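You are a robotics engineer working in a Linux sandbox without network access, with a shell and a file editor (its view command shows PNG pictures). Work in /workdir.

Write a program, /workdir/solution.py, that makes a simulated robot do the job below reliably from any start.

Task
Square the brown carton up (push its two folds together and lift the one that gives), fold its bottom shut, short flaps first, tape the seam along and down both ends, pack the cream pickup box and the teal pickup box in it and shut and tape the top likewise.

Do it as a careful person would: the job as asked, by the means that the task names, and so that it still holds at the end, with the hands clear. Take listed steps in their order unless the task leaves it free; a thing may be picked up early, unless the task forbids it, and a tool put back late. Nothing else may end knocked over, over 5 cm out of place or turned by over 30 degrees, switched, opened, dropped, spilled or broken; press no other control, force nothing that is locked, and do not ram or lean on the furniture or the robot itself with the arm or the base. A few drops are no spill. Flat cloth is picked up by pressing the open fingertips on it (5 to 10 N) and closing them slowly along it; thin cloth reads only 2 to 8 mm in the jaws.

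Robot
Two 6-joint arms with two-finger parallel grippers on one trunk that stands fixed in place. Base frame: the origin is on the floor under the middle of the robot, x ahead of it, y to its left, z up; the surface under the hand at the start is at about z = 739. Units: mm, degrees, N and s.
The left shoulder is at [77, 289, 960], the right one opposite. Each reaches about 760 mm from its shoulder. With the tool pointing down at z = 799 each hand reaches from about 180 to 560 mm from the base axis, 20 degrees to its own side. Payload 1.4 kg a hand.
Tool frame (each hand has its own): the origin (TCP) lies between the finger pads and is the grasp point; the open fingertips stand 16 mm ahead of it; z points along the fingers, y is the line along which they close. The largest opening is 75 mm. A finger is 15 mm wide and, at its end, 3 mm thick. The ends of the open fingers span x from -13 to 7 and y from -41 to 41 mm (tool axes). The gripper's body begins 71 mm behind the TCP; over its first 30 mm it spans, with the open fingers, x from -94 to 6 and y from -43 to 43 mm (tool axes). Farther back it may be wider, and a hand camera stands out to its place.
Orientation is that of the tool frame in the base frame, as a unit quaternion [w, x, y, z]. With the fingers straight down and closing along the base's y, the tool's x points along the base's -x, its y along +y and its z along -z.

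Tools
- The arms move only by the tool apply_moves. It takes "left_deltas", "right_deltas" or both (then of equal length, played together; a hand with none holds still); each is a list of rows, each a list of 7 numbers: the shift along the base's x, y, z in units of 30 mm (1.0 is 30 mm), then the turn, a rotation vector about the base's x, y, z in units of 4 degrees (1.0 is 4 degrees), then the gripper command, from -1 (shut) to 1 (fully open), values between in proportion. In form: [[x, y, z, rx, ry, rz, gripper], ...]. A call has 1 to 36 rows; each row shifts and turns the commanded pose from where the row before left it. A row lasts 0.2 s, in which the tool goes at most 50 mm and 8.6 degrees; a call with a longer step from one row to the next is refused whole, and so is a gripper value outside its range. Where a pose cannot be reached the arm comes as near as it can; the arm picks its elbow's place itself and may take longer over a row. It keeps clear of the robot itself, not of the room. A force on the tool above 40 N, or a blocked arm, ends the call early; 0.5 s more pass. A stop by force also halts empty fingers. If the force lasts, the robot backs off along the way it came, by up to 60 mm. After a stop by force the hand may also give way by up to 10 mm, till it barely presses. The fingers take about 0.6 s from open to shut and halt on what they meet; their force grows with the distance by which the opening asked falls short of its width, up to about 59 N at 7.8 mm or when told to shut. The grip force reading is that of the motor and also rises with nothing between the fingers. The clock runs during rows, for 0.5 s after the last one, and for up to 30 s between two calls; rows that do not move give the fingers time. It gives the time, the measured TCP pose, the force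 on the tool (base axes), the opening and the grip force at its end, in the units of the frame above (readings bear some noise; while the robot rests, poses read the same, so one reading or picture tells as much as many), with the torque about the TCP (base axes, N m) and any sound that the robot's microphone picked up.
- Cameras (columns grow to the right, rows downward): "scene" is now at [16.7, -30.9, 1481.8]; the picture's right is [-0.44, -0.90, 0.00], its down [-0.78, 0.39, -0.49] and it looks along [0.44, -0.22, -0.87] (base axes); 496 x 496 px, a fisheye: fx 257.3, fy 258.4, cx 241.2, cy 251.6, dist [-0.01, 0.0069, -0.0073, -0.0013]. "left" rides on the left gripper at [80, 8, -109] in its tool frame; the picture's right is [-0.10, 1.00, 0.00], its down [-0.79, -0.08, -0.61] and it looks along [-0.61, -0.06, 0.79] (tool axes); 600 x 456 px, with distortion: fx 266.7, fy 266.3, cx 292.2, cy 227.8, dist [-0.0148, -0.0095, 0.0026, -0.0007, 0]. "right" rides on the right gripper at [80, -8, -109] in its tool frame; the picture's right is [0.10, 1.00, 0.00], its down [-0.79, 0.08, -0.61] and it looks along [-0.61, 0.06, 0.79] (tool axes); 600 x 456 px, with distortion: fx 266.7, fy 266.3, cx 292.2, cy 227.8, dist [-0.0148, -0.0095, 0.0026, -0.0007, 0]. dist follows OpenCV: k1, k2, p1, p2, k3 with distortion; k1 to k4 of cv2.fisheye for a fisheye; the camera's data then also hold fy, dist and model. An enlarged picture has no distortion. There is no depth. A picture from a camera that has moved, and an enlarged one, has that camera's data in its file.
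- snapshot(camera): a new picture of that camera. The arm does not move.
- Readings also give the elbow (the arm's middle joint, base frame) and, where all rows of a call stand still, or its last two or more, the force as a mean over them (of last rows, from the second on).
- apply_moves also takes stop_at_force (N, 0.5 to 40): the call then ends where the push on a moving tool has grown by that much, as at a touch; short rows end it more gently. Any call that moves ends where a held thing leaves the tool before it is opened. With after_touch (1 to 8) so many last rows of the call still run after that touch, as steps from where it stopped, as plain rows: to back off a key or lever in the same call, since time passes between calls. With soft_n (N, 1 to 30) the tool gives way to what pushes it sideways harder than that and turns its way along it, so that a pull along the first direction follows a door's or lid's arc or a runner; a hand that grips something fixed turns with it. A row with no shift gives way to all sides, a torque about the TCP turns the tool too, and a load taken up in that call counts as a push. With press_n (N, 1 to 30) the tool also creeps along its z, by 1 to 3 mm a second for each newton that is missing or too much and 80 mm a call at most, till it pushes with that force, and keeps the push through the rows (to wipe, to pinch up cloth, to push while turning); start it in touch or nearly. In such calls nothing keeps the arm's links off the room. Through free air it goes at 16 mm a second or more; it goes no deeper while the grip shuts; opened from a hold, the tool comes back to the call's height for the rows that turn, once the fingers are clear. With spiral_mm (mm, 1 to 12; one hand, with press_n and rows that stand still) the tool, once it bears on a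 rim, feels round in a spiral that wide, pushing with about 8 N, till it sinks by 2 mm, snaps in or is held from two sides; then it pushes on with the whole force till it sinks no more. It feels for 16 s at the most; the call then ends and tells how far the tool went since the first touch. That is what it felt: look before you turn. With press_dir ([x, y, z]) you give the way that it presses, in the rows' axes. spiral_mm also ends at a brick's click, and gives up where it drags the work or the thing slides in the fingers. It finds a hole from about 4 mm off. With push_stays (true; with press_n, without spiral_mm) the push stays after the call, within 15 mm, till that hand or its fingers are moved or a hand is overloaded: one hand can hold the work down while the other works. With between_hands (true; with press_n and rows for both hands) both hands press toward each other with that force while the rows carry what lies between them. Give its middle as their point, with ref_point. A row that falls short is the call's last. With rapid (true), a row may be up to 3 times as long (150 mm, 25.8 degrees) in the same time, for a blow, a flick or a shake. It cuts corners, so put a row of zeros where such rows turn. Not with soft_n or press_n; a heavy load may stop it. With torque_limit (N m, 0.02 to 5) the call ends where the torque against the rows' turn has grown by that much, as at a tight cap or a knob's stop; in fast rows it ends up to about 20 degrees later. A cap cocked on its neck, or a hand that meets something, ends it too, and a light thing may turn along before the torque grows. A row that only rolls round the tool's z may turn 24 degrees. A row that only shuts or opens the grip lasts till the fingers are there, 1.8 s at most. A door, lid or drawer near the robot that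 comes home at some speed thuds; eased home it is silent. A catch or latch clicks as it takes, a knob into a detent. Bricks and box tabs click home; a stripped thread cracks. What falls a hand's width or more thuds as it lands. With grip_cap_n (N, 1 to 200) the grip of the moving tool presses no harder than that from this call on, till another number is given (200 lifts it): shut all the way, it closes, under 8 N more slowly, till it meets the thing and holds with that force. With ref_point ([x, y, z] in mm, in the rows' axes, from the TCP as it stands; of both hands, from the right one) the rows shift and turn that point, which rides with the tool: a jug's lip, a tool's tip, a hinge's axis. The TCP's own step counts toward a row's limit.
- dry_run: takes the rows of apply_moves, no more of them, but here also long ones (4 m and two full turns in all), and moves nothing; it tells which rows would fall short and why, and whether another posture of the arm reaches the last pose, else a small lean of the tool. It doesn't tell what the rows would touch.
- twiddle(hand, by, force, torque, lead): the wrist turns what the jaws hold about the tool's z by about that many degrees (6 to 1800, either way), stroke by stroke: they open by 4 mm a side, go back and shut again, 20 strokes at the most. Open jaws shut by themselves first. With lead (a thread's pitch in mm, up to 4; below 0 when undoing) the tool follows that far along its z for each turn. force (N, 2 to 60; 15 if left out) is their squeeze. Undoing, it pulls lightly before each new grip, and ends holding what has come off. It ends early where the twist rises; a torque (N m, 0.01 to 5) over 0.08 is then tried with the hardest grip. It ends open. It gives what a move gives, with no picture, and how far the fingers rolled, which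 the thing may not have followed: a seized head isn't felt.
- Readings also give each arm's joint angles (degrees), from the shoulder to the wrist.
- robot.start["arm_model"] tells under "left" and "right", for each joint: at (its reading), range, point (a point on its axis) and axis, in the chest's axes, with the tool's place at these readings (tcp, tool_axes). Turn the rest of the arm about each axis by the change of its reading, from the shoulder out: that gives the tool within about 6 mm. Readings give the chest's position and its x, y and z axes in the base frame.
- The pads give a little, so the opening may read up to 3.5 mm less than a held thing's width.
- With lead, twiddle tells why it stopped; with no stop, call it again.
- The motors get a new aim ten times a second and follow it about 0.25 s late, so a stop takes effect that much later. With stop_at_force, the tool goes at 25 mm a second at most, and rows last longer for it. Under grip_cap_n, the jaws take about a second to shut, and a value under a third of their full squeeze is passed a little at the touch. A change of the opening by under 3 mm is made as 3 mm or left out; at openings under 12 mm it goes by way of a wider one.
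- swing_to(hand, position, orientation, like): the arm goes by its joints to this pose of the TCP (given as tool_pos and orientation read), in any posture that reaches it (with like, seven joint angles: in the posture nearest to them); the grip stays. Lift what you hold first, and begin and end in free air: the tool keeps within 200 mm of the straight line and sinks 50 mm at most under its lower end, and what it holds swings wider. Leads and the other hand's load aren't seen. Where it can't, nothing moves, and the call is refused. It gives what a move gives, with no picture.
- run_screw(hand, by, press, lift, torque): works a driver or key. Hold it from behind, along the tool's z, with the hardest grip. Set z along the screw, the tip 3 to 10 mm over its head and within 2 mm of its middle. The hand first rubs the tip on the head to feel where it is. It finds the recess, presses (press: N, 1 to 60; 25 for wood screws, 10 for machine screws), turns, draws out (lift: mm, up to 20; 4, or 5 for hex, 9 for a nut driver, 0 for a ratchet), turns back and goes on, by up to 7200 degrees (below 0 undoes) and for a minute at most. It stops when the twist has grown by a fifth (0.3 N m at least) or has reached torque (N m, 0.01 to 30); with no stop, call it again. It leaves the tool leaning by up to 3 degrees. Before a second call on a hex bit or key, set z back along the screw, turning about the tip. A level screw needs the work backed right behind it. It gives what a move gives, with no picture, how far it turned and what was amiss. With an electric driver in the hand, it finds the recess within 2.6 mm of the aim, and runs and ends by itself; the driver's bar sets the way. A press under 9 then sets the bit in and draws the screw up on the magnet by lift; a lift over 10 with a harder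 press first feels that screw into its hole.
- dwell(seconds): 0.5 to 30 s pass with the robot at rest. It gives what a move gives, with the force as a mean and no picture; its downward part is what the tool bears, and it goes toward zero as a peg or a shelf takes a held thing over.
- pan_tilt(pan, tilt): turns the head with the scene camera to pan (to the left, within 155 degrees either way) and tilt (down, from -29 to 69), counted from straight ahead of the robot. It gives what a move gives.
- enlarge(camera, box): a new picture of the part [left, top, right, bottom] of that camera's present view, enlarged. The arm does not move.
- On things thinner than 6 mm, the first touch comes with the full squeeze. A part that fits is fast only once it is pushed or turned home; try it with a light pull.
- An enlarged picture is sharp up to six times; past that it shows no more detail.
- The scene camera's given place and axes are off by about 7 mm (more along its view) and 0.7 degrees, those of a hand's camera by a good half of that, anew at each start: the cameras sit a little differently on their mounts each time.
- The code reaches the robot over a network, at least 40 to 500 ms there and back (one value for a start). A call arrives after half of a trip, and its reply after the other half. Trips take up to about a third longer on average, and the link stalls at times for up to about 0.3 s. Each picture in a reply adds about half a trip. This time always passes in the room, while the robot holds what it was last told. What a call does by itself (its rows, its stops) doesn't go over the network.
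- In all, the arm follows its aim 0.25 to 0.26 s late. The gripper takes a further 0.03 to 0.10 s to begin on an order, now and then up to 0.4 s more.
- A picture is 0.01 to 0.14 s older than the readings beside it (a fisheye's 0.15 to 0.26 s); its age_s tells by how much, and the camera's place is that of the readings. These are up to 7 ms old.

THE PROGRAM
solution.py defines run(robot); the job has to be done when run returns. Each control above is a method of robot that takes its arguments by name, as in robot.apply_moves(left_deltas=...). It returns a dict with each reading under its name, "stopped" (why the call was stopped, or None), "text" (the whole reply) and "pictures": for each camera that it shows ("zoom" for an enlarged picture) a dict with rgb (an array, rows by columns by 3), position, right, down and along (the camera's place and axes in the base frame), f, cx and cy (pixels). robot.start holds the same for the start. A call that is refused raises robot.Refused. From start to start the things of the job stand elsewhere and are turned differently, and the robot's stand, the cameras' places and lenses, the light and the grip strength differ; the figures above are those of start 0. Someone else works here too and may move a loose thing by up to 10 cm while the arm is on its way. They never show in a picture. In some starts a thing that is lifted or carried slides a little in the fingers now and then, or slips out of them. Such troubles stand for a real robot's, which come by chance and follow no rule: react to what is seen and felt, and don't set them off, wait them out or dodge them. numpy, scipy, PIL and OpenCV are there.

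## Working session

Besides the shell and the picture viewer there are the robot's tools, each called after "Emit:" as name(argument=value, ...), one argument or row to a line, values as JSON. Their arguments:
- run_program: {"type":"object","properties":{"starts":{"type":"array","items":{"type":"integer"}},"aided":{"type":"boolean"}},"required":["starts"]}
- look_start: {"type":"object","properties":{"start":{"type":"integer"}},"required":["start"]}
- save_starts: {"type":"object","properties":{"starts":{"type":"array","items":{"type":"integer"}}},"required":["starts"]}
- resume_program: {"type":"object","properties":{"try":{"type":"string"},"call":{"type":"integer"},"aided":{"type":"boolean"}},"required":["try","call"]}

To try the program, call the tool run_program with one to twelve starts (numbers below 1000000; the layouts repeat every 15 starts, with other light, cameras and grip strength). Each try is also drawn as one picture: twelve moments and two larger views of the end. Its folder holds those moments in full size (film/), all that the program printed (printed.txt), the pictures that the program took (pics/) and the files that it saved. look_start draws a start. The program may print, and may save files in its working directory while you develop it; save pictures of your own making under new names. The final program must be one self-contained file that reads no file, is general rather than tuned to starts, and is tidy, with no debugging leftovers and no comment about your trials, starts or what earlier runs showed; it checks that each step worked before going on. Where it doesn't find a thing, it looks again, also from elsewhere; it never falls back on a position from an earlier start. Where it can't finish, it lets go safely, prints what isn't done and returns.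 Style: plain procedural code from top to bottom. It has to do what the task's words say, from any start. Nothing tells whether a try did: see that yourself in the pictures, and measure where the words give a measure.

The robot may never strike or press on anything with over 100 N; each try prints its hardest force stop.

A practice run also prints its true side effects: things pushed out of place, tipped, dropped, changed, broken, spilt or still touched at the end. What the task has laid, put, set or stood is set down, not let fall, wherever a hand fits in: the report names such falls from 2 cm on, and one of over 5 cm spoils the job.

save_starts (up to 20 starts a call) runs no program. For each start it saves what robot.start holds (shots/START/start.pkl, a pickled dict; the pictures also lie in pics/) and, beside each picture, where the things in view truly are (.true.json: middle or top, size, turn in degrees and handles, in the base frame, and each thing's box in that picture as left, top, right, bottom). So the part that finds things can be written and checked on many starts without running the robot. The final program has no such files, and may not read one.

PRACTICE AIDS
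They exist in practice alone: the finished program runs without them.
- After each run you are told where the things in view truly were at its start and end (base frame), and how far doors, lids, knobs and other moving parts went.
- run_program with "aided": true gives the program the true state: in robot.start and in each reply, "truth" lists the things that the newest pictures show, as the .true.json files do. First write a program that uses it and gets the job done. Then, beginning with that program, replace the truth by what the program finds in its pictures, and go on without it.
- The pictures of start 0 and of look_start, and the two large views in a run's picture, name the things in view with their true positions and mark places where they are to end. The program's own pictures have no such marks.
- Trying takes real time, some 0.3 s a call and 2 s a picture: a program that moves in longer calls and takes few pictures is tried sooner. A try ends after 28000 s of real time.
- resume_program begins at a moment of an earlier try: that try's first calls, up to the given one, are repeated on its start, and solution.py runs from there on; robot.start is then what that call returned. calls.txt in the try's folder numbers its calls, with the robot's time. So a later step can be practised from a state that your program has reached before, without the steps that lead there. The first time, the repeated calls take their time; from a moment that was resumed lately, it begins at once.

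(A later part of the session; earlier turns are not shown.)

View /workdir/m.png

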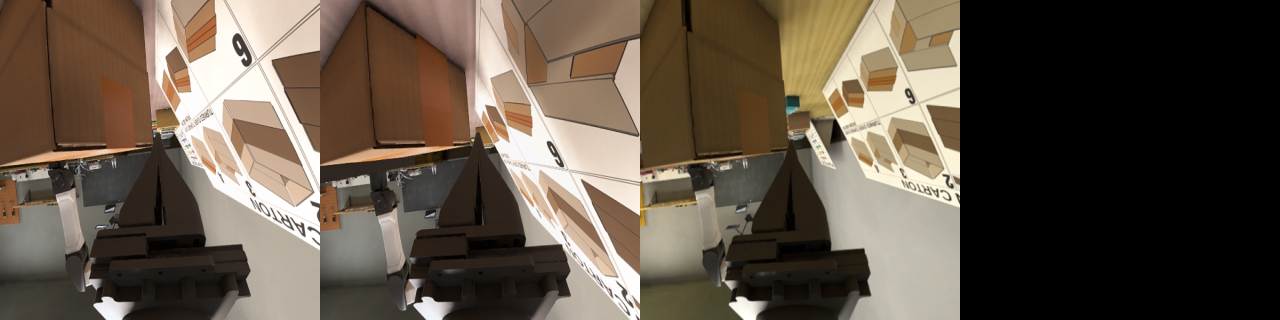

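```bash
cd /workdir && ls src dev && cat src/[a-y]_*.py > solution.py && wc solution.py && python3 -c "import ast;ast.parse(open('solution.py').read())"
```

```text
dev:
F.pkl
L.sh
R7.pkl
S.sh
_e.py
_res.py
_t.py
ba0.py
ba1.py
ba2.py
ba3.py
ba4.py
ba5.py
ba6.py
ba7.py
cam.py
cl.sh
crop.py
dbg.py
dg.py
dry.py
e.py
e1.py
e2.py
e3.py
e4.py
e5.py
e6.py
e7.py
e8.py
e9.py
ed.py
f1.py
f10.py
f11.py
f12.py
f13.py
f14.py
f15.py
f16.py
f17.py
f18.py
f19.py
f2.py
f20.py
f21.py
f22.py
f23.py
f3.py
f4.py
f5.py
f6.py
f7.py
f8.py
f9.py
fake.py
fake2.py
fall.py
fl.py
fs.py
g0.py
g1.py
g2.py
gen.py
gt.py
gun.py
hb.py
hm.py
ika.py
kin.py
last.sh
lf.py
lg.py
lg2.py
lg3.py
lib0.py
lint.py
ln.sh
longflaps.py
m2.py
m3.py
mem.py
mk.sh
mk2.sh
mont.py
ob.py
off.py
off2.py
ov.py
pk.py
pk2.py
pk3.py
q1.py
q10.py
q11.py
q12.py
q2.py
q3.py
q4.py
q5.py
q6.py
q7.py
q8.py
q9.py
res.py
res2.py
rm.py
scan.py
scan2.py
scan3.py
shortflaps.py
sq.py
standup.py
sv.py
sw.py
sw2.py
t1.py
t10.py
t2.py
t3.py
t4.py
t4b.py
t5.py
t6.py
t7.py
t8.py
t9.py
te.py
tp.py
tp2.py
tq.py
vz.py
z.py

src:
a_arm.py
b_cam.py
c_fit.py
d_see.py
e_take.py
f_square.py
g_fold.py
h_tape.py
i_pack.py
j_run.py
 1959 12827 95516 solution.py
```

```bash
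cd /workdir && cat src/j_run.py && grep -n "open(\|imwrite\|pickle\|truth\|\.save(" solution.py
```

```text
# ---------------------------------------------------------------- the job

def find_things():
    """Calibrates and surveys, and does both once more if something is missed."""
    try:
        survey(calibrate())
    except Failed:
        survey(calibrate())


def erect():
    slide_carton()
    stand_up()


def close_end():
    fold_short_flaps()
    shut_and_tape()


def pack_boxes():
    turn_over()
    world["boxes astray"] = False
    pack("cream box", -1, 18, 29)
    pack("teal box", 1, 14, 24)
    for _ in range(3):
        if world["boxes astray"]:
            world["boxes astray"] = not attempt(settle_boxes)
            see_flaps(things["carton"][5:9], ())


def put_gun_back():
    see_thing("gun")
    shift_thing("gun", world["gun's place"])


def run(robot):
    set_up(robot)
    steps = [("finding the things", find_things), ("squaring the carton", erect), ("shutting and taping its bottom", close_end),
             ("packing the boxes", pack_boxes), ("shutting and taping its top", close_end), ("putting the tape gun back", put_gun_back)]
    for i, (_, step) in enumerate(steps):
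        try:
            step()
        except (Failed, robot.Refused) as trouble:
            print("Stopped, because %s. Not done: %s." % (trouble, "; ".join(what for what, _ in steps[i:])))
            with contextlib.suppress(Failed, robot.Refused):
                attempt(back_out)
            return
    print("The carton is packed, and its bottom and top are shut and taped.")
```

Emit:
run_program(
  starts=[101,102,103,104,105,106,107,108],
)

```text
start 101: the program ran to its end; ended at 968 s after 472 calls; force stops 0; side effects: none; picture: runs/107_start101/film.png
truly, at the start (base frame, mm): cream pickup box middle [391.0, -1.0, 760.0], turned -2.0 degrees; brown carton inside top [371.0, 292.0, 817.0], turned -88.0 degrees; teal pickup box middle [495.0, -67.0, 760.0], turned -79.0 degrees; brown carton left bottom flap middle [332.0, 321.0, 752.0], turned to 0.0 degrees (shut 90.0, open 0.0); brown carton front bottom flap middle [329.0, 290.0, 745.0], turned to 0.0 degrees (shut 90.0, open 0.0); brown carton left wall middle [409.0, 323.0, 752.0], turned to 2.0 degrees (shut 90.0, open 0.0); brown carton left top flap middle [487.0, 325.0, 752.0], turned to 0.0 degrees (shut 90.0, open 0.0); brown carton back bottom flap middle [333.0, 151.0, 754.0], turned to 0.0 degrees (shut 90.0, open 0.0); brown carton front top flap middle [492.0, 295.0, 745.0], turned to 0.0 degrees (shut 90.0, open 0.0); brown carton back wall middle [414.0, 153.0, 754.0], turned to 178.0 degrees (shut 90.0, open 0.0); brown carton right bottom flap middle [338.0, 121.0, 748.0], turned to -0.0 degrees (shut 90.0, open 0.0); yellow jack plug middle [567.0, -383.0, 785.0], turned -88.0 degrees; green jack plug middle [565.0, -323.0, 785.0], turned -88.0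 degrees; red tape gun middle [427.0, 550.0, 772.0], turned -8.0 degrees; red jack plug middle [568.0, -443.0, 785.0], turned -88.0 degrees; brown carton back top flap middle [495.0, 155.0, 754.0], turned to 0.0 degrees (shut 90.0, open 0.0)
truly, at the end (base frame, mm): brown carton middle [434.0, 1.0, 791.0], turned -147.0 degrees; yellow jack plug middle [567.0, -383.0, 785.0], turned -88.0 degrees; green jack plug middle [565.0, -323.0, 785.0], turned -88.0 degrees; red jack plug middle [568.0, -443.0, 785.0], turned -88.0 degrees; red tape gun middle [423.0, 549.0, 772.0], turned -9.0 degrees; brown carton back top flap middle [378.0, 93.0, 836.0], turned to 90.4 degrees (shut 90.0, open 0.0); brown carton left top flap middle [451.0, 99.0, 833.0], turned to 90.0 degrees (shut 90.0, open 0.0); brown carton back wall middle [358.0, 123.0, 791.0], turned to 88.5 degrees (shut 90.0, open 0.0); brown carton left wall middle [481.0, 118.0, 791.0], turned to 91.5 degrees (shut 90.0, open 0.0); brown carton front top flap middle [414.0, 30.0, 837.0], turned to 89.8 degrees (shut 90.0, open 0.0); brown carton right top flap middle [341.0, 24.0, 830.0], turned to 93.9 degrees (shut 90.0, open 0.0); brown carton right wall middle [311.0, 6.0, 791.0], turned to 91.5 degrees (shut 90.0, open 0.0)
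truly, parts that move: brown carton left bottom flap turns from 90 (shut) to 0 (open) degrees: 0 at the start, 0 to 168.6 on the way, 89.7 at the end; brown carton front bottom flap turns from 90 (shut) to 0 (open) degrees: 0 at the start, 0 to 90.6 on the way, 90 at the end; brown carton left wall turns from 90 (shut) to 0 (open) degrees: 2 at the start, 2 to 135 on the way, 91.5 at the end; brown carton left top flap turns from 90 (shut) to 0 (open) degrees: 0 at the start, -1.6 to 130.2 on the way, 90 at the end; brown carton back bottom flap turns from 90 (shut) to 0 (open) degrees: 0 at the start, -1.2 to 90 on the way, 90 at the end; brown carton front top flap turns from 90 (shut) to 0 (open) degrees: 0 at the start, -2.5 to 90.4 on the way, 89.8 at the end; brown carton back wall turns from 90 (shut) to 0 (open) degrees: 178 at the start, 45 to 178 on the way, 88.5 at the end; brown carton right bottom flap turns from 90 (shut) to 0 (open) degrees: -0 at the start, -0 to 168.6 on the way, 91 at the end
The carton is packed, and its bottom and top are shut and taped.

start 102: the program ran to its end; ended at 937 s after 481 calls; force stops 0; side effects: none; picture: runs/107_start102/film.png
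truly, at the start (base frame, mm): brown carton middle [443.0, 45.0, 736.0], turned -7.0 degrees; cream pickup box middle [455.0, -342.0, 752.0], turned -180.0 degrees; brown carton inside top [438.0, 5.0, 808.0], turned -7.0 degrees; teal pickup box middle [573.0, -234.0, 752.0], turned 100.0 degrees; brown carton left bottom flap middle [404.0, -28.0, 743.0], turned to 0.0 degrees (shut 90.0, open 0.0); red tape gun middle [519.0, 301.0, 764.0], turned -1.0 degrees; brown carton front bottom flap middle [433.0, -36.0, 736.0], turned to 0.0 degrees (shut 90.0, open 0.0); brown carton left top flap middle [423.0, 125.0, 743.0], turned to 0.0 degrees (shut 90.0, open 0.0); brown carton left wall middle [413.0, 48.0, 743.0], turned to 2.0 degrees (shut 90.0, open 0.0); brown carton back bottom flap middle [572.0, -53.0, 745.0], turned to 0.0 degrees (shut 90.0, open 0.0); brown carton front top flap middle [453.0, 125.0, 736.0], turned to 0.0 degrees (shut 90.0, open 0.0)
truly, at the end (base frame, mm): brown carton middle [422.0, 1.0, 782.0], turned -151.0 degrees; red tape gun middle [522.0, 302.0, 764.0], turned -1.0 degrees; brown carton back top flap middle [372.0, 96.0, 827.0], turned to 90.4 degrees (shut 90.0, open 0.0); brown carton left top flap middle [445.0, 97.0, 824.0], turned to 90.0 degrees (shut 90.0, open 0.0); brown carton back wall middle [354.0, 127.0, 782.0], turned to 89.0 degrees (shut 90.0, open 0.0); green jack plug middle [592.0, -498.0, 777.0], turned -92.0 degrees; brown carton left wall middle [477.0, 114.0, 782.0], turned to 91.0 degrees (shut 90.0, open 0.0); brown carton front top flap middle [405.0, 32.0, 828.0], turned to 90.1 degrees (shut 90.0, open 0.0); yellow jack plug middle [590.0, -558.0, 777.0], turned -92.0 degrees; brown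 carton right top flap middle [331.0, 31.0, 822.0], turned to 93.6 degrees (shut 90.0, open 0.0); brown carton back bottom flap middle [372.0, 96.0, 736.0], turned to 90.0 degrees (shut 90.0, open 0.0); red jack plug middle [588.0, -618.0, 777.0], turned -92.0 degrees; brown carton right wall middle [299.0, 14.0, 782.0], turned to 91.0 degrees (shut 90.0, open 0.0)
truly, parts that move: brown carton left bottom flap turns from 90 (shut) to 0 (open) degrees: 0 at the start, 0 to 168.8 on the way, 89.7 at the end; brown carton front bottom flap turns from 90 (shut) to 0 (open) degrees: 0 at the start, 0 to 90.6 on the way, 90 at the end; brown carton left top flap turns from 90 (shut) to 0 (open) degrees: 0 at the start, -1.7 to 130 on the way, 90 at the end; brown carton left wall turns from 90 (shut) to 0 (open) degrees: 2 at the start, 2 to 135 on the way, 91 at the end; brown carton back bottom flap turns from 90 (shut) to 0 (open) degrees: 0 at the start, -1.2 to 90.4 on the way, 90 at the end; brown carton front top flap turns from 90 (shut) to 0 (open) degrees: 0 at the start, -1.7 to 90.4 on the way, 90.1 at the end; brown carton back top flap turns from 90 (shut) to 0 (open) degrees: 0 at the start, -0.2 to 90.4 on the way, 90.4 at the end; brown carton back wall turns from 90 (shut) to 0 (open) degrees: 178 at the start, 45 to 178 on the way, 89 at the end
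The carton is packed, and its bottom and top are shut and taped.

start 103: the program ran to its end; ended at 1014 s after 497 calls; force stops 0; side effects: none; picture: runs/107_start103/film.png
truly, at the start (base frame, mm): cream pickup box middle [262.0, -175.0, 751.0], turned 126.0 degrees; brown carton inside top [417.0, 132.0, 807.0], turned -88.0 degrees; teal pickup box middle [430.0, -233.0, 751.0], turned -36.0 degrees; brown carton left bottom flap middle [379.0, 161.0, 741.0], turned to 0.0 degrees (shut 90.0, open 0.0); brown carton front bottom flap middle [376.0, 131.0, 735.0], turned to 0.0 degrees (shut 90.0, open 0.0); brown carton left wall middle [456.0, 163.0, 741.0], turned to 2.0 degrees (shut 90.0, open 0.0); brown carton left top flap middle [534.0, 165.0, 741.0], turned to 0.0 degrees (shut 90.0, open 0.0); brown carton back bottom flap middle [380.0, -9.0, 744.0], turned to 0.0 degrees (shut 90.0, open 0.0); brown carton front top flap middle [538.0, 135.0, 735.0], turned to 0.0 degrees (shut 90.0, open 0.0); brown carton back wall middle [461.0, -7.0, 744.0], turned to 178.0 degrees (shut 90.0, open 0.0); red tape gun middle [407.0, 404.0, 762.0], turned -18.0 degrees; brown carton back top flap middle [542.0, -5.0, 744.0], turned to 0.0 degrees (shut 90.0, open 0.0); carton leaflet middle [722.0, 48.0, 866.0], turned -84.0 degrees; green jack plug middle [517.0, -456.0, 775.0], turned -88.0 degrees
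truly, at the end (base frame, mm): brown carton middle [429.0, -4.0, 781.0], turned -149.0 degrees; red tape gun middle [408.0, 405.0, 762.0], turned -17.0 degrees; green jack plug middle [517.0, -456.0, 775.0], turned -88.0 degrees; yellow jack plug middle [519.0, -516.0, 775.0], turned -88.0 degrees; brown carton back top flap middle [375.0, 89.0, 826.0], turned to 90.4 degrees (shut 90.0, open 0.0); brown carton left top flap middle [449.0, 92.0, 822.0], turned to 90.0 degrees (shut 90.0, open 0.0); brown carton back wall middle [356.0, 120.0, 781.0], turned to 89.4 degrees (shut 90.0, open 0.0); red jack plug middle [521.0, -576.0, 775.0], turned -88.0 degrees; brown carton left wall middle [480.0, 111.0, 781.0], turned to 90.6 degrees (shut 90.0, open 0.0); brown carton front top flap middle [411.0, 26.0, 826.0], turned to 89.8 degrees (shut 90.0, open 0.0); brown carton right top flap middle [336.0, 23.0, 820.0], turned to 94.4 degrees (shut 90.0, open 0.0); brown carton back bottom flap middle [375.0, 89.0, 735.0], turned to 90.0 degrees (shut 90.0, open 0.0); brown carton right wall middle [305.0, 5.0, 781.0], turned to 90.6 degrees (shut 90.0, open 0.0)
truly, parts that move: brown carton left bottom flap turns from 90 (shut) to 0 (open) degrees: 0 at the start, 0 to 168.6 on the way, 89.7 at the end; brown carton front bottom flap turns from 90 (shut) to 0 (open) degrees: 0 at the start, 0 to 90.7 on the way, 90 at the end; brown carton left wall turns from 90 (shut) to 0 (open) degrees: 2 at the start, 2 to 135 on the way, 90.6 at the end; brown carton left top flap turns from 90 (shut) to 0 (open) degrees: 0 at the start, -2 to 128.3 on the way, 90 at the end; brown carton back bottom flap turns from 90 (shut) to 0 (open) degrees: 0 at the start, -1.2 to 90.5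 on the way, 90 at the end; brown carton front top flap turns from 90 (shut) to 0 (open) degrees: 0 at the start, -1.7 to 90.4 on the way, 89.8 at the end; brown carton back wall turns from 90 (shut) to 0 (open) degrees: 178 at the start, 45 to 178 on the way, 89.4 at the end; brown carton back top flap turns from 90 (shut) to 0 (open) degrees: 0 at the start, 0 to 90.4 on the way, 90.4 at the end
The carton is packed, and its bottom and top are shut and taped.

start 104: the program ran to its end; ended at 993 s after 477 calls; force stops 0; side effects: none; picture: runs/107_start104/film.png
truly, at the start (base frame, mm): cream pickup box middle [401.0, -122.0, 747.0], turned 26.0 degrees; brown carton inside top [316.0, 193.0, 804.0], turned -104.0 degrees; teal pickup box middle [493.0, -18.0, 747.0], turned 155.0 degrees; brown carton left wall middle [362.0, 213.0, 738.0], turned to 2.0 degrees (shut 90.0, open 0.0); brown carton left bottom flap middle [287.0, 232.0, 738.0], turned to 0.0 degrees (shut 90.0, open 0.0); brown carton front bottom flap middle [276.0, 204.0, 732.0], turned to 0.0 degrees (shut 90.0, open 0.0); brown carton left top flap middle [437.0, 193.0, 738.0], turned to 0.0 degrees (shut 90.0, open 0.0); brown carton front top flap middle [433.0, 163.0, 732.0], turned to 0.0 degrees (shut 90.0, open 0.0); brown carton back wall middle [320.0, 48.0, 741.0], turned to 178.0 degrees (shut 90.0, open 0.0); brown carton back bottom flap middle [241.0, 68.0, 741.0], turned to 0.0 degrees (shut 90.0, open 0.0); brown carton back top flap middle [399.0, 28.0, 741.0], turned to 0.0 degrees (shut 90.0, open 0.0); brown carton right wall middle [312.0, 19.0, 734.0], turned to 2.0 degrees (shut 90.0, open 0.0); brown carton right bottom flap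 middle [237.0, 38.0, 734.0], turned to -0.0 degrees (shut 90.0, open 0.0); brown carton right top flap middle [387.0, -1.0, 734.0], turned to -0.0 degrees (shut 90.0, open 0.0); yellow jack plug middle [519.0, -438.0, 772.0], turned -92.0 degrees; green jack plug middle [521.0, -378.0, 772.0], turned -92.0 degrees
truly, at the end (base frame, mm): brown carton middle [425.0, 3.0, 778.0], turned -150.0 degrees; green jack plug middle [521.0, -378.0, 772.0], turned -92.0 degrees; yellow jack plug middle [519.0, -438.0, 772.0], turned -92.0 degrees; red tape gun middle [465.0, 515.0, 759.0], turned -21.0 degrees; red jack plug middle [517.0, -498.0, 772.0], turned -92.0 degrees; brown carton back top flap middle [372.0, 97.0, 823.0], turned to 90.4 degrees (shut 90.0, open 0.0); brown carton back wall middle [354.0, 128.0, 778.0], turned to 90.1 degrees (shut 90.0, open 0.0); brown carton left top flap middle [447.0, 98.0, 819.0], turned to 90.1 degrees (shut 90.0, open 0.0); brown carton left wall middle [478.0, 116.0, 778.0], turned to 89.9 degrees (shut 90.0, open 0.0); brown carton front top flap middle [407.0, 34.0, 823.0], turned to 90.1 degrees (shut 90.0, open 0.0); brown carton right top flap middle [332.0, 33.0, 817.0], turned to 94.2 degrees (shut 90.0, open 0.0); brown carton back bottom flap middle [372.0, 97.0, 732.0], turned to 90.0 degrees (shut 90.0, open 0.0); brown carton right wall middle [301.0, 15.0, 778.0], turned to 89.9 degrees (shut 90.0, open 0.0)
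truly, parts that move: brown carton left wall turns from 90 (shut) to 0 (open) degrees: 2 at the start, 2 to 135 on the way, 89.9 at the end; brown carton left bottom flap turns from 90 (shut) to 0 (open) degrees: 0 at the start, 0 to 168.2 on the way, 89.7 at the end; brown carton front bottom flap turns from 90 (shut) to 0 (open) degrees: 0 at the start, 0 to 90.7 on the way, 90 at the end; brown carton left top flap turns from 90 (shut) to 0 (open) degrees: 0 at the start, -1.9 to 129.7 on the way, 90.1 at the end; brown carton front top flap turns from 90 (shut) to 0 (open) degrees: 0 at the start, -0.3 to 90.4 on the way, 90.1 at the end; brown carton back wall turns from 90 (shut) to 0 (open) degrees: 178 at the start, 45 to 178 on the way, 90.1 at the end; brown carton back bottom flap turns from 90 (shut) to 0 (open) degrees: 0 at the start, -1.7 to 90.6 on the way, 90 at the end; brown carton back top flap turns from 90 (shut) to 0 (open) degrees: 0 at the start, -0.6 to 90.4 on the way, 90.4 at the end
The carton is packed, and its bottom and top are shut and taped.

start 105: the program ran to its end; ended at 959 s after 465 calls; force stops 0; side effects: none; picture: runs/107_start105/film.png
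truly, at the start (base frame, mm): cream pickup box middle [268.0, -190.0, 757.0], turned 6.0 degrees; brown carton inside top [262.0, 121.0, 812.0], turned -74.0 degrees; teal pickup box middle [415.0, -280.0, 757.0], turned 2.0 degrees; brown carton left wall middle [292.0, 161.0, 747.0], turned to 2.0 degrees (shut 90.0, open 0.0); brown carton front top flap middle [379.0, 154.0, 740.0], turned to 0.0 degrees (shut 90.0, open 0.0); brown carton left top flap middle [367.0, 182.0, 747.0], turned to 0.0 degrees (shut 90.0, open 0.0); brown carton back wall middle [338.0, -3.0, 749.0], turned to 178.0 degrees (shut 90.0, open 0.0); brown carton left bottom flap middle [218.0, 140.0, 747.0], turned to 0.0 degrees (shut 90.0, open 0.0); brown carton front bottom flap middle [222.0, 110.0, 740.0], turned to 0.0 degrees (shut 90.0, open 0.0); brown carton back top flap middle [417.0, 19.0, 749.0], turned to 0.0 degrees (shut 90.0, open 0.0); brown carton back bottom flap middle [260.0, -25.0, 749.0], turned to 0.0 degrees (shut 90.0, open 0.0); carton leaflet middle [603.0, 64.0, 871.0], turned -92.0 degrees; red tape gun middle [421.0, 392.0, 768.0], turned -5.0 degrees
truly, at the end (base frame, mm): brown carton middle [405.0, -1.0, 786.0], turned -148.0 degrees; red tape gun middle [420.0, 393.0, 768.0], turned -4.0 degrees; green jack plug middle [474.0, -506.0, 781.0], turned -91.0 degrees; yellow jack plug middle [473.0, -566.0, 781.0], turned -91.0 degrees; brown carton left top flap middle [423.0, 95.0, 828.0], turned to 90.0 degrees (shut 90.0, open 0.0); brown carton back top flap middle [349.0, 91.0, 832.0], turned to 90.4 degrees (shut 90.0, open 0.0); brown carton back wall middle [330.0, 121.0, 786.0], turned to 89.4 degrees (shut 90.0, open 0.0); brown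 carton left wall middle [453.0, 114.0, 786.0], turned to 90.6 degrees (shut 90.0, open 0.0); red jack plug middle [472.0, -626.0, 781.0], turned -91.0 degrees; brown carton front top flap middle [386.0, 29.0, 832.0], turned to 90.3 degrees (shut 90.0, open 0.0); brown carton back bottom flap middle [349.0, 91.0, 740.0], turned to 90.0 degrees (shut 90.0, open 0.0); brown carton right top flap middle [311.0, 24.0, 825.0], turned to 94.0 degrees (shut 90.0, open 0.0); carton leaflet middle [603.0, 64.0, 871.0], turned -92.0 degrees; brown carton right wall middle [281.0, 5.0, 786.0], turned to 90.6 degrees (shut 90.0, open 0.0)
truly, parts that move: brown carton left wall turns from 90 (shut) to 0 (open) degrees: 2 at the start, 2 to 135 on the way, 90.6 at the end; brown carton front top flap turns from 90 (shut) to 0 (open) degrees: 0 at the start, -1.5 to 90.4 on the way, 90.3 at the end; brown carton left top flap turns from 90 (shut) to 0 (open) degrees: 0 at the start, -2.1 to 128.4 on the way, 90 at the end; brown carton back wall turns from 90 (shut) to 0 (open) degrees: 178 at the start, 45 to 178 on the way, 89.4 at the end; brown carton left bottom flap turns from 90 (shut) to 0 (open) degrees: 0 at the start, 0 to 168.8 on the way, 89.7 at the end; brown carton front bottom flap turns from 90 (shut) to 0 (open) degrees: 0 at the start, 0 to 90.7 on the way, 90 at the end; brown carton back top flap turns from 90 (shut) to 0 (open) degrees: 0 at the start, 0 to 90.4 on the way, 90.4 at the end; brown carton back bottom flap turns from 90 (shut) to 0 (open) degrees: 0 at the start, -1.2 to 90.5 on the way, 90 at the end
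The carton is packed, and its bottom and top are shut and taped.

start 106: the program ran to its end; ended at 1139 s after 542 calls; force stops 0; side effects: none; picture: runs/107_start106/film.png
truly, at the start (base frame, mm): cream pickup box middle [241.0, -256.0, 761.0], turned 110.0 degrees; brown carton inside top [454.0, 36.0, 818.0], turned 178.0 degrees; teal pickup box middle [480.0, -298.0, 761.0], turned 63.0 degrees; yellow jack plug middle [437.0, -585.0, 786.0], turned -95.0 degrees; red jack plug middle [432.0, -645.0, 786.0], turned -95.0 degrees; green jack plug middle [442.0, -525.0, 786.0], turned -95.0 degrees; red tape gun middle [420.0, 349.0, 773.0], turned -39.0 degrees; brown carton back bottom flap middle [316.0, 83.0, 755.0], turned to 0.0 degrees (shut 90.0, open 0.0); brown carton right bottom flap middle [285.0, 81.0, 749.0], turned to -0.0 degrees (shut 90.0, open 0.0); brown carton front bottom flap middle [455.0, 77.0, 746.0], turned to 0.0 degrees (shut 90.0, open 0.0)
truly, at the end (base frame, mm): brown carton middle [437.0, 4.0, 792.0], turned -148.0 degrees; red tape gun middle [422.0, 348.0, 773.0], turned -39.0 degrees; green jack plug middle [442.0, -525.0, 786.0], turned -95.0 degrees; brown carton back top flap middle [381.0, 96.0, 837.0], turned to 90.4 degrees (shut 90.0, open 0.0); yellow jack plug middle [437.0, -585.0, 786.0], turned -95.0 degrees; brown carton back wall middle [362.0, 126.0, 792.0], turned to 89.4 degrees (shut 90.0, open 0.0); brown carton left top flap middle [456.0, 100.0, 834.0], turned to 90.0 degrees (shut 90.0, open 0.0); brown carton left wall middle [486.0, 119.0, 792.0], turned to 90.6 degrees (shut 90.0, open 0.0); red jack plug middle [432.0, -645.0, 786.0], turned -95.0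 degrees; brown carton front top flap middle [418.0, 34.0, 838.0], turned to 89.7 degrees (shut 90.0, open 0.0); brown carton back bottom flap middle [381.0, 96.0, 746.0], turned to 90.0 degrees (shut 90.0, open 0.0); brown carton right top flap middle [344.0, 29.0, 831.0], turned to 94.5 degrees (shut 90.0, open 0.0); brown carton right wall middle [313.0, 11.0, 792.0], turned to 90.6 degrees (shut 90.0, open 0.0)
truly, parts that move: brown carton back bottom flap turns from 90 (shut) to 0 (open) degrees: 0 at the start, -1.2 to 90.5 on the way, 90 at the end; brown carton right bottom flap turns from 90 (shut) to 0 (open) degrees: -0 at the start, -0.1 to 169.5 on the way, 91.1 at the end; brown carton front bottom flap turns from 90 (shut) to 0 (open) degrees: 0 at the start, 0 to 90.7 on the way, 90 at the end; brown carton back top flap turns from 90 (shut) to 0 (open) degrees: 0 at the start, -0.2 to 90.4 on the way, 90.4 at the end; brown carton front top flap turns from 90 (shut) to 0 (open) degrees: 0 at the start, -2 to 90.4 on the way, 89.7 at the end; brown carton left top flap turns from 90 (shut) to 0 (open) degrees: 0 at the start, -1.7 to 130.1 on the way, 90 at the end; brown carton right top flap turns from 90 (shut) to 0 (open) degrees: -0 at the start, -5.9 to 170.7 on the way, 94.5 at the end; brown carton left bottom flap turns from 90 (shut) to 0 (open) degrees: 0 at the start, 0 to 168.5 on the way, 89.7 at the end
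The carton is packed, and its bottom and top are shut and taped.

start 107: the program ran to its end; ended at 1005 s after 474 calls; force stops 0; side effects: none; picture: runs/107_start107/film.png
truly, at the start (base frame, mm): cream pickup box middle [421.0, -252.0, 760.0], turned -9.0 degrees; brown carton inside top [404.0, 172.0, 815.0], turned -96.0 degrees; teal pickup box middle [476.0, -116.0, 760.0], turned 0.0 degrees; brown carton left bottom flap middle [369.0, 206.0, 750.0], turned to 0.0 degrees (shut 90.0, open 0.0); brown carton front bottom flap middle [362.0, 176.0, 743.0], turned to 0.0 degrees (shut 90.0, open 0.0); brown carton left wall middle [446.0, 198.0, 750.0], turned to 2.0 degrees (shut 90.0, open 0.0); brown carton back bottom flap middle [348.0, 37.0, 752.0], turned to 0.0 degrees (shut 90.0, open 0.0); brown carton left top flap middle [523.0, 191.0, 750.0], turned to 0.0 degrees (shut 90.0, open 0.0); brown carton back wall middle [429.0, 29.0, 752.0], turned to 178.0 degrees (shut 90.0, open 0.0); brown carton front top flap middle [524.0, 160.0, 743.0], turned to 0.0 degrees (shut 90.0, open 0.0); brown carton right bottom flap middle [349.0, 7.0, 746.0], turned to -0.0 degrees (shut 90.0, open 0.0); brown carton right wall middle [426.0, -1.0, 746.0], turned to 2.0 degrees (shut 90.0, open 0.0); brown carton back top flap middle [510.0, 21.0, 752.0], turned to 0.0 degrees (shut 90.0, open 0.0); yellow jack plug middle [626.0, -439.0, 784.0], turned -85.0 degrees; green jack plug middle [621.0, -380.0, 784.0], turned -85.0 degrees; red tape gun middle [449.0, 524.0, 771.0], turned 9.0 degrees
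truly, at the end (base frame, mm): brown carton middle [433.0, -3.0, 789.0], turned -148.0 degrees; red tape gun middle [444.0, 522.0, 771.0], turned 10.0 degrees; brown carton back top flap middle [377.0, 89.0, 835.0], turned to 90.4 degrees (shut 90.0, open 0.0); brown carton back wall middle [359.0, 120.0, 789.0], turned to 89.5 degrees (shut 90.0, open 0.0); green jack plug middle [621.0, -380.0, 784.0], turned -85.0 degrees; yellow jack plug middle [626.0, -439.0, 784.0], turned -85.0 degrees; red jack plug middle [631.0, -499.0, 784.0], turned -85.0 degrees; brown carton front top flap middle [414.0, 27.0, 835.0], turned to 89.9 degrees (shut 90.0, open 0.0); brown carton right top flap middle [339.0, 23.0, 828.0], turned to 94.5 degrees (shut 90.0, open 0.0); brown carton right wall middle [309.0, 5.0, 789.0], turned to 90.5 degrees (shut 90.0, open 0.0)
truly, parts that move: brown carton left bottom flap turns from 90 (shut) to 0 (open) degrees: 0 at the start, 0 to 168.2 on the way, 89.7 at the end; brown carton front bottom flap turns from 90 (shut) to 0 (open) degrees: 0 at the start, 0 to 90.7 on the way, 90 at the end; brown carton left wall turns from 90 (shut) to 0 (open) degrees: 2 at the start, 2 to 135 on the way, 90.5 at the end; brown carton back bottom flap turns from 90 (shut) to 0 (open) degrees: 0 at the start, -1.2 to 90.5 on the way, 90 at the end; brown carton left top flap turns from 90 (shut) to 0 (open) degrees: 0 at the start, -1.8 to 128.2 on the way, 90 at the end; brown carton back wall turns from 90 (shut) to 0 (open) degrees: 178 at the start, 45 to 178 on the way, 89.5 at the end; brown carton front top flap turns from 90 (shut) to 0 (open) degrees: 0 at the start, -2.6 to 90.4 on the way, 89.9 at the end; brown carton right bottom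 flap turns from 90 (shut) to 0 (open) degrees: -0 at the start, -0 to 168.3 on the way, 91.2 at the end
The carton is packed, and its bottom and top are shut and taped.

start 108: the program ran to its end; ended at 999 s after 476 calls; force stops 0; side effects: none; picture: runs/107_start108/film.png
truly, at the start (base frame, mm): cream pickup box middle [491.0, -196.0, 754.0], turned 138.0 degrees; brown carton inside top [461.0, 150.0, 811.0], turned -139.0 degrees; teal pickup box middle [495.0, -328.0, 754.0], turned -53.0 degrees; brown carton back bottom flap middle [328.0, 90.0, 748.0], turned to 0.0 degrees (shut 90.0, open 0.0); brown carton front bottom flap middle [434.0, 182.0, 739.0], turned to 0.0 degrees (shut 90.0, open 0.0); brown carton left bottom flap middle [459.0, 199.0, 745.0], turned to 0.0 degrees (shut 90.0, open 0.0); brown carton back wall middle [381.0, 29.0, 748.0], turned to 178.0 degrees (shut 90.0, open 0.0); brown carton left wall middle [510.0, 140.0, 745.0], turned to 2.0 degrees (shut 90.0, open 0.0); brown carton back top flap middle [435.0, -33.0, 748.0], turned to 0.0 degrees (shut 90.0, open 0.0); brown carton front top flap middle [540.0, 59.0, 739.0], turned to 0.0 degrees (shut 90.0, open 0.0); brown carton left top flap middle [560.0, 82.0, 745.0], turned to 0.0 degrees (shut 90.0, open 0.0); yellow jack plug middle [564.0, -523.0, 779.0], turned -84.0 degrees; brown carton right top flap middle [409.0, -50.0, 741.0], turned to -0.0 degrees (shut 90.0, open 0.0); green jack plug middle [558.0, -463.0, 779.0], turned -84.0 degrees; red jack plug middle [570.0, -582.0, 779.0], turned -84.0 degrees; red tape gun middle [347.0, 443.0, 766.0], turned -17.0 degrees
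truly, at the end (base frame, mm): brown carton middle [423.0, 1.0, 785.0], turned -147.0 degrees; red tape gun middle [345.0, 439.0, 766.0], turned -15.0 degrees; green jack plug middle [558.0, -463.0, 779.0], turned -84.0 degrees; brown carton back top flap middle [367.0, 94.0, 830.0], turned to 90.4 degrees (shut 90.0, open 0.0); brown carton left top flap middle [440.0, 100.0, 826.0], turned to 90.0 degrees (shut 90.0, open 0.0); brown carton back wall middle [348.0, 124.0, 785.0], turned to 88.1 degrees (shut 90.0, open 0.0); yellow jack plug middle [564.0, -523.0, 779.0], turned -84.0 degrees; brown carton left wall middle [470.0, 119.0, 785.0], turned to 91.9 degrees (shut 90.0, open 0.0); red jack plug middle [570.0, -582.0, 779.0], turned -84.0 degrees; brown carton front top flap middle [403.0, 31.0, 830.0], turned to 90.1 degrees (shut 90.0, open 0.0); brown carton back bottom flap middle [367.0, 94.0, 739.0], turned to 90.0 degrees (shut 90.0, open 0.0); brown carton right top flap middle [331.0, 25.0, 824.0], turned to 94.5 degrees (shut 90.0, open 0.0); brown carton right wall middle [300.0, 6.0, 785.0], turned to 91.9 degrees (shut 90.0, open 0.0)
truly, parts that move: brown carton back bottom flap turns from 90 (shut) to 0 (open) degrees: 0 at the start, -1.4 to 90.5 on the way, 90 at the end; brown carton front bottom flap turns from 90 (shut) to 0 (open) degrees: 0 at the start, 0 to 90.6 on the way, 90 at the end; brown carton left bottom flap turns from 90 (shut) to 0 (open) degrees: 0 at the start, 0 to 169.4 on the way, 89.7 at the end; brown carton back wall turns from 90 (shut) to 0 (open) degrees: 178 at the start, 45 to 178 on the way, 88.1 at the end; brown carton left wall turns from 90 (shut) to 0 (open) degrees: 2 at the start, 2 to 135 on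 the way, 91.9 at the end; brown carton back top flap turns from 90 (shut) to 0 (open) degrees: 0 at the start, -0.2 to 90.4 on the way, 90.4 at the end; brown carton front top flap turns from 90 (shut) to 0 (open) degrees: 0 at the start, -2.1 to 90.5 on the way, 90.1 at the end; brown carton left top flap turns from 90 (shut) to 0 (open) degrees: 0 at the start, -2.1 to 130 on the way, 90 at the end
The carton is packed, and its bottom and top are shut and taped.
```

```bash
cd /workdir && cp solution.py solution_107.py && ls runs/107_start101 runs/107_start101/film && ls runs/107_start101/pics | wc -l && cat dev/te.py && cat src/h_tape.py
```

```text
runs/107_start101:
calls.txt
film
film.png
pics
printed.txt
solution.py

runs/107_start101/film:
00_0s.png
01_34s.png
02_74s.png
03_121s.png
04_170s.png
05_240s.png
06_301s.png
07_424s.png
08_581s.png
09_759s.png
10_851s.png
11_968s.png
304
exec(open('/workdir/dev/off2.py').read())
o=[]
for r in sys.argv[1:]:
    P=pics_of(r); T=[float(l.split()[1][1:]) for l in open('../runs/%s/lines.txt'%r) if 'seam_taped' in l]
    for t in T:
        f=[p for p in P if p['by']=='left' and t<p['time']<t+15]
        if f: o.append(f[0]['rgb'].copy())
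tile(o,4,320)
# ---------------------------------------------------------------- taping

# Stretches of the gun's roller. A step is: along the seam, above it, the handle's lean, the push along the seam, the push downward.
UP_THE_NEAR_END = [(-134, -56, 0), (-115, -56, 0, 2), (-115, -56, 0, 7.5)], [(-115, -40, 0, 8)], [(-115, -26, 0, 8)]
OVER_THE_EDGE = [(-115, -15, 0, 2.5), (-116, -5, 0, 1), (-110, 22, 0), (-82, 20, 0)], [(-82, 12, 0, 0, 3)]
ONTO_THE_SEAM = [(-80, 12, 0, 0, 9)], [(-55, 11, 5, 0, 9)]
ALONG_THE_SEAM = [(0, 11, 20, 0, 9)], [(60, 10, 34, 0, 8)], [(62, 14, 35)]
OFF_THE_SEAM = [(62, 10, 35, 0, 8), (80, 10, 39, 0, 8)], [(95, 10, 42, 0, 7), (104, 12, 45), (128, 10, 48)]
DOWN_THE_FAR_END = [(126, -30, 50), (114, -32, 50, -2), (114, -32, 50, -6.5)], [(114, -64, 50, -6.5)]
CUTTING_OFF = [(114, -68, 46, -3), (120, -70, 33, -3), (140, -66, 33), (155, 50, 30)]


def seam_middle(values):
    return values[:3] + Z * (LONG_HINGE + BOARD)


def on_seam(values, along_by, past, up, push=0):
    """The right fingers with their slanted backs across the seam and their tips past it."""
    along, across = carton_axes(values)
    spot = seam_middle(values) + along * along_by + across * past + Z * up
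    return aim(spot, frame(leaning(heading(116 + min(0, past) / 8), 39)[:, 2], Z), 0, -Z * push, HEEL)


def hold_shut():
    """Presses both long flaps flat with the right hand, and leaves it there."""
    values = things["carton"]
    fly(right=on_seam(values, 10, -30, 80))
    check_carton(standing_carton)
    move(right=on_seam(values, 10, 42, 70))
    move(right=[on_seam(values, 10, *step) for step in ((42, 45, 2), (34, 30, 6), (26, 15, 9), (22, 2, 12), (22, 0, 17))], speed=30)
    if see_flaps([93, 93, 88, 85], ())[2:].min() < 72:
        raise Disturbed("the long flaps did not go down")


def in_hand(values):
    """The gun's place and axes in the tool frame, for its shift and its turn between the fingers."""
    p, axes = gun_grasp(np.array([0, 0, -GUN_HEIGHT, 0, 0]))[:2]
    held = turn(values[3] * Y) @ axes.T
    return values[:3] - held @ p, held


def roller_in_hand():
    place, axes = in_hand(things["held gun"])
    return place + axes @ ROLLER


def held_gun(values):
    return placed(placed(GUN[0], *in_hand(values)), *where("left"))


def rolling(values, along_by, up, lean, forth=0, down=0, aside=0):
    """The gun's roller at a place counted from the seam's middle. At the near end the handle leans away from the right arm."""
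    along, across = carton_axes(values)
    sway = np.interp(along_by, [-110, -85], [7, 0])
    axes = turn(lean * across - sway * along) @ np.column_stack([-Z, -along, across]) @ in_hand(things["held gun"])[1].T
    return aim(seam_middle(values) + along * along_by + Z * up + across * aside, axes, 0, along * forth - Z * down, roller_in_hand())


def see_gun(spread=(6, 2, 0, 4)):
    """Measures how the gun sits in the fingers; once it is lifted, it can slide along its handle and turn."""
    if gap("left") < 12:
        after_stop("(left hand) found that the gun has left the tool", False)
    pics = [hand_corrected(look_from("left"), arms["left"])]
    starts = [things["held gun"] + [creep, 0, 0, 0] for creep in (0, 15, 30)]
    things["held gun"], _ = max((refine(held_gun, start, spread, pics) for start in starts), key=lambda fit: fit[1])
    arms["left"]["load"] = gun_load(*in_hand(things["held gun"]))


def take_gun():
    take("gun")
    things["held gun"] = np.zeros(4)
    see_gun((4, 2, 4, 0))
    move(left=shifted("left", Z * 170), speed=80)
    fly(left=rolling(things["carton"], 20, 10, 15, aside=200))


def put_gun_down():
    goal = things["gun"]
    fly(left=raised(gun_grasp(goal), 170))
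    see_gun()
    place, axes = in_hand(things["held gun"])
    let_go("left", aim(goal[:3] + Z * GUN_HEIGHT, turn(goal[3] * Z) @ axes.T, at=place))


def run_roller(stretches, steer):
    """Takes the roller along stretches, shifted by `steer`, which grows by how far the pressed roller strays.

    Returns how often tape was heard to come off the roll.
    """
    rips = 0
    for steps in stretches:
        path = [rolling(things["carton"], *step) for step in steps]
        move(left=[(p + steer, *rest) for p, *rest in path], speed=40)
        p, axes, _, push = path[-1]
        miss = p + axes @ roller_in_hand() - where("left", roller_in_hand())
        if norm(miss) > 28:
            raise Disturbed("the roller has run off its way")
        if norm(push[:3]) > 5:
            steer += 0.7 * np.clip(miss - unit(push[:3]) * (miss @ unit(push[:3])), -12, 12) * [1, 1, 0]
        rips += str(world["reply"].get("heard")).count("rip")
    return rips


def roll_on_wall(stretches, steer):
    """Rolls over an end wall, and again if no tape was heard to come off."""
    along_by, up, lean, _ = stretches[-1][-1]
    if not run_roller(stretches, steer):
        run_roller([[(1.12 * along_by, up, lean)], *stretches], steer - heading(things["carton"][3]) * along_by / 8)


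def lay_tape():
    """Rolls one strip up the near end, along the seam and down the far end, while the right hand steadies the carton."""
    values, along, steer = things["carton"], heading(things["carton"][3]), np.zeros(3)
    move(left=[rolling(values, -40, 45, 12, aside=130), rolling(values, -105, 35, 5, aside=45), rolling(values, -132, 20, 0, aside=20)])
    see_gun()
    roll_on_wall(UP_THE_NEAR_END, steer)
    for up in (-22, -18, -14, -10):
        if where("left", roller_in_hand())[2] < seam_middle(values)[2] - 20:
            run_roller([[(-115, up, 0, 8)]], steer)
    values[:3] += along * max(0, (where("left", roller_in_hand()) - values[:3]) @ along + 113)
    run_roller(OVER_THE_EDGE + ONTO_THE_SEAM, steer)
    move(right=[on_seam(values, 10, 22, 15), on_seam(values, 0, -120, 30)], speed=80)
    run_roller(ALONG_THE_SEAM, steer)
    see_gun()
    move(right=[on_seam(values, -45, 22, 30), on_seam(values, -45, 22, 0), on_seam(values, -45, 22, 0, 17)], speed=80)
    run_roller(OFF_THE_SEAM, steer)
    roll_on_wall(DOWN_THE_FAR_END, steer - along * (steer @ along))
    move(left=[rolling(values, *step) for step in CUTTING_OFF], speed=40)
    move(right=[on_seam(values, -45, 22, 0), on_seam(values, -45, 22, 60)], speed=80)


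def tape_tint(pic, spots):
    """How much more orange than the card both halves of the strip are, at spots of its middle line."""
    across, pic = carton_axes(things["carton"])[1], {**pic, "rgb": cv2.blur(np.float32(pic["rgb"]), (3, 3))}
    shades = colours(pic, np.array(spots)[:, None] + np.outer(np.r_[-54:-36:2, -17:-8, 9:18, 38:56:2], across)) @ [1, 0, -1]
    right_card, right, left, left_card = np.median(shades.reshape(-1, 4, 9), 2).T
    return np.minimum(right - right_card, left - left_card)


def seam_taped():
    """Looks at the seam and the near end from the head, and at the far end from the left hand."""
    see_flaps([93, 93, 90, 90], ())
    values = things["carton"]
    middle, along = seam_middle(values), heading(values[3])
    near, far = ([middle + side * along * (LENGTH / 2 + BOARD) - Z * down for down in (18, 36, 46)] for side in (-1, 1))
    if tape_tint(look(middle, 150), near + [middle + along * by for by in range(-90, 91, 15)]).min() < 0.05:
        return False
    fly(left=aim(middle + along * 160, leaning(-Y, 54), 0))
    found = tape_tint(hand_corrected(look_from("left"), arms["left"]), far).min() > 0.05
    park("left")
    return found


def tape_seam():
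    hold_shut()
    take_gun()
    lay_tape()
    park("right")
    put_gun_down()


def fetch_gun(place):
    """Brings the fallen gun back to its place, with the carton out of the way."""
    turn_carton(FOR_TAPING[0] - 85, FOR_TAPING[1])
    see_thing("gun")
    shift_thing("gun", place)
    see_flaps(things["carton"][5:9], ())


def shut_and_tape():
    """Folds the long flaps down over the short ones and tapes them."""
    fold_long_flaps()
    for _ in range(7):
        make_room(["gun"])
        turn_carton(*FOR_TAPING)
        gun_place = things["gun"]
        attempt(tape_seam)
        went_down = things["carton"][7:9].min() >= 72
        taped = went_down and seam_taped()
        if not taped:
            see_flaps(things["carton"][5:9], (7, 8))
        if "gun" in fallen:
            fetch_gun(gun_place)
        if taped:
            things["carton"][7:9] = 90
            world["taped ends"] += 1
            return
        if not went_down:
            fold_long_flaps()
    raise Failed("the seam could not be taped")
```

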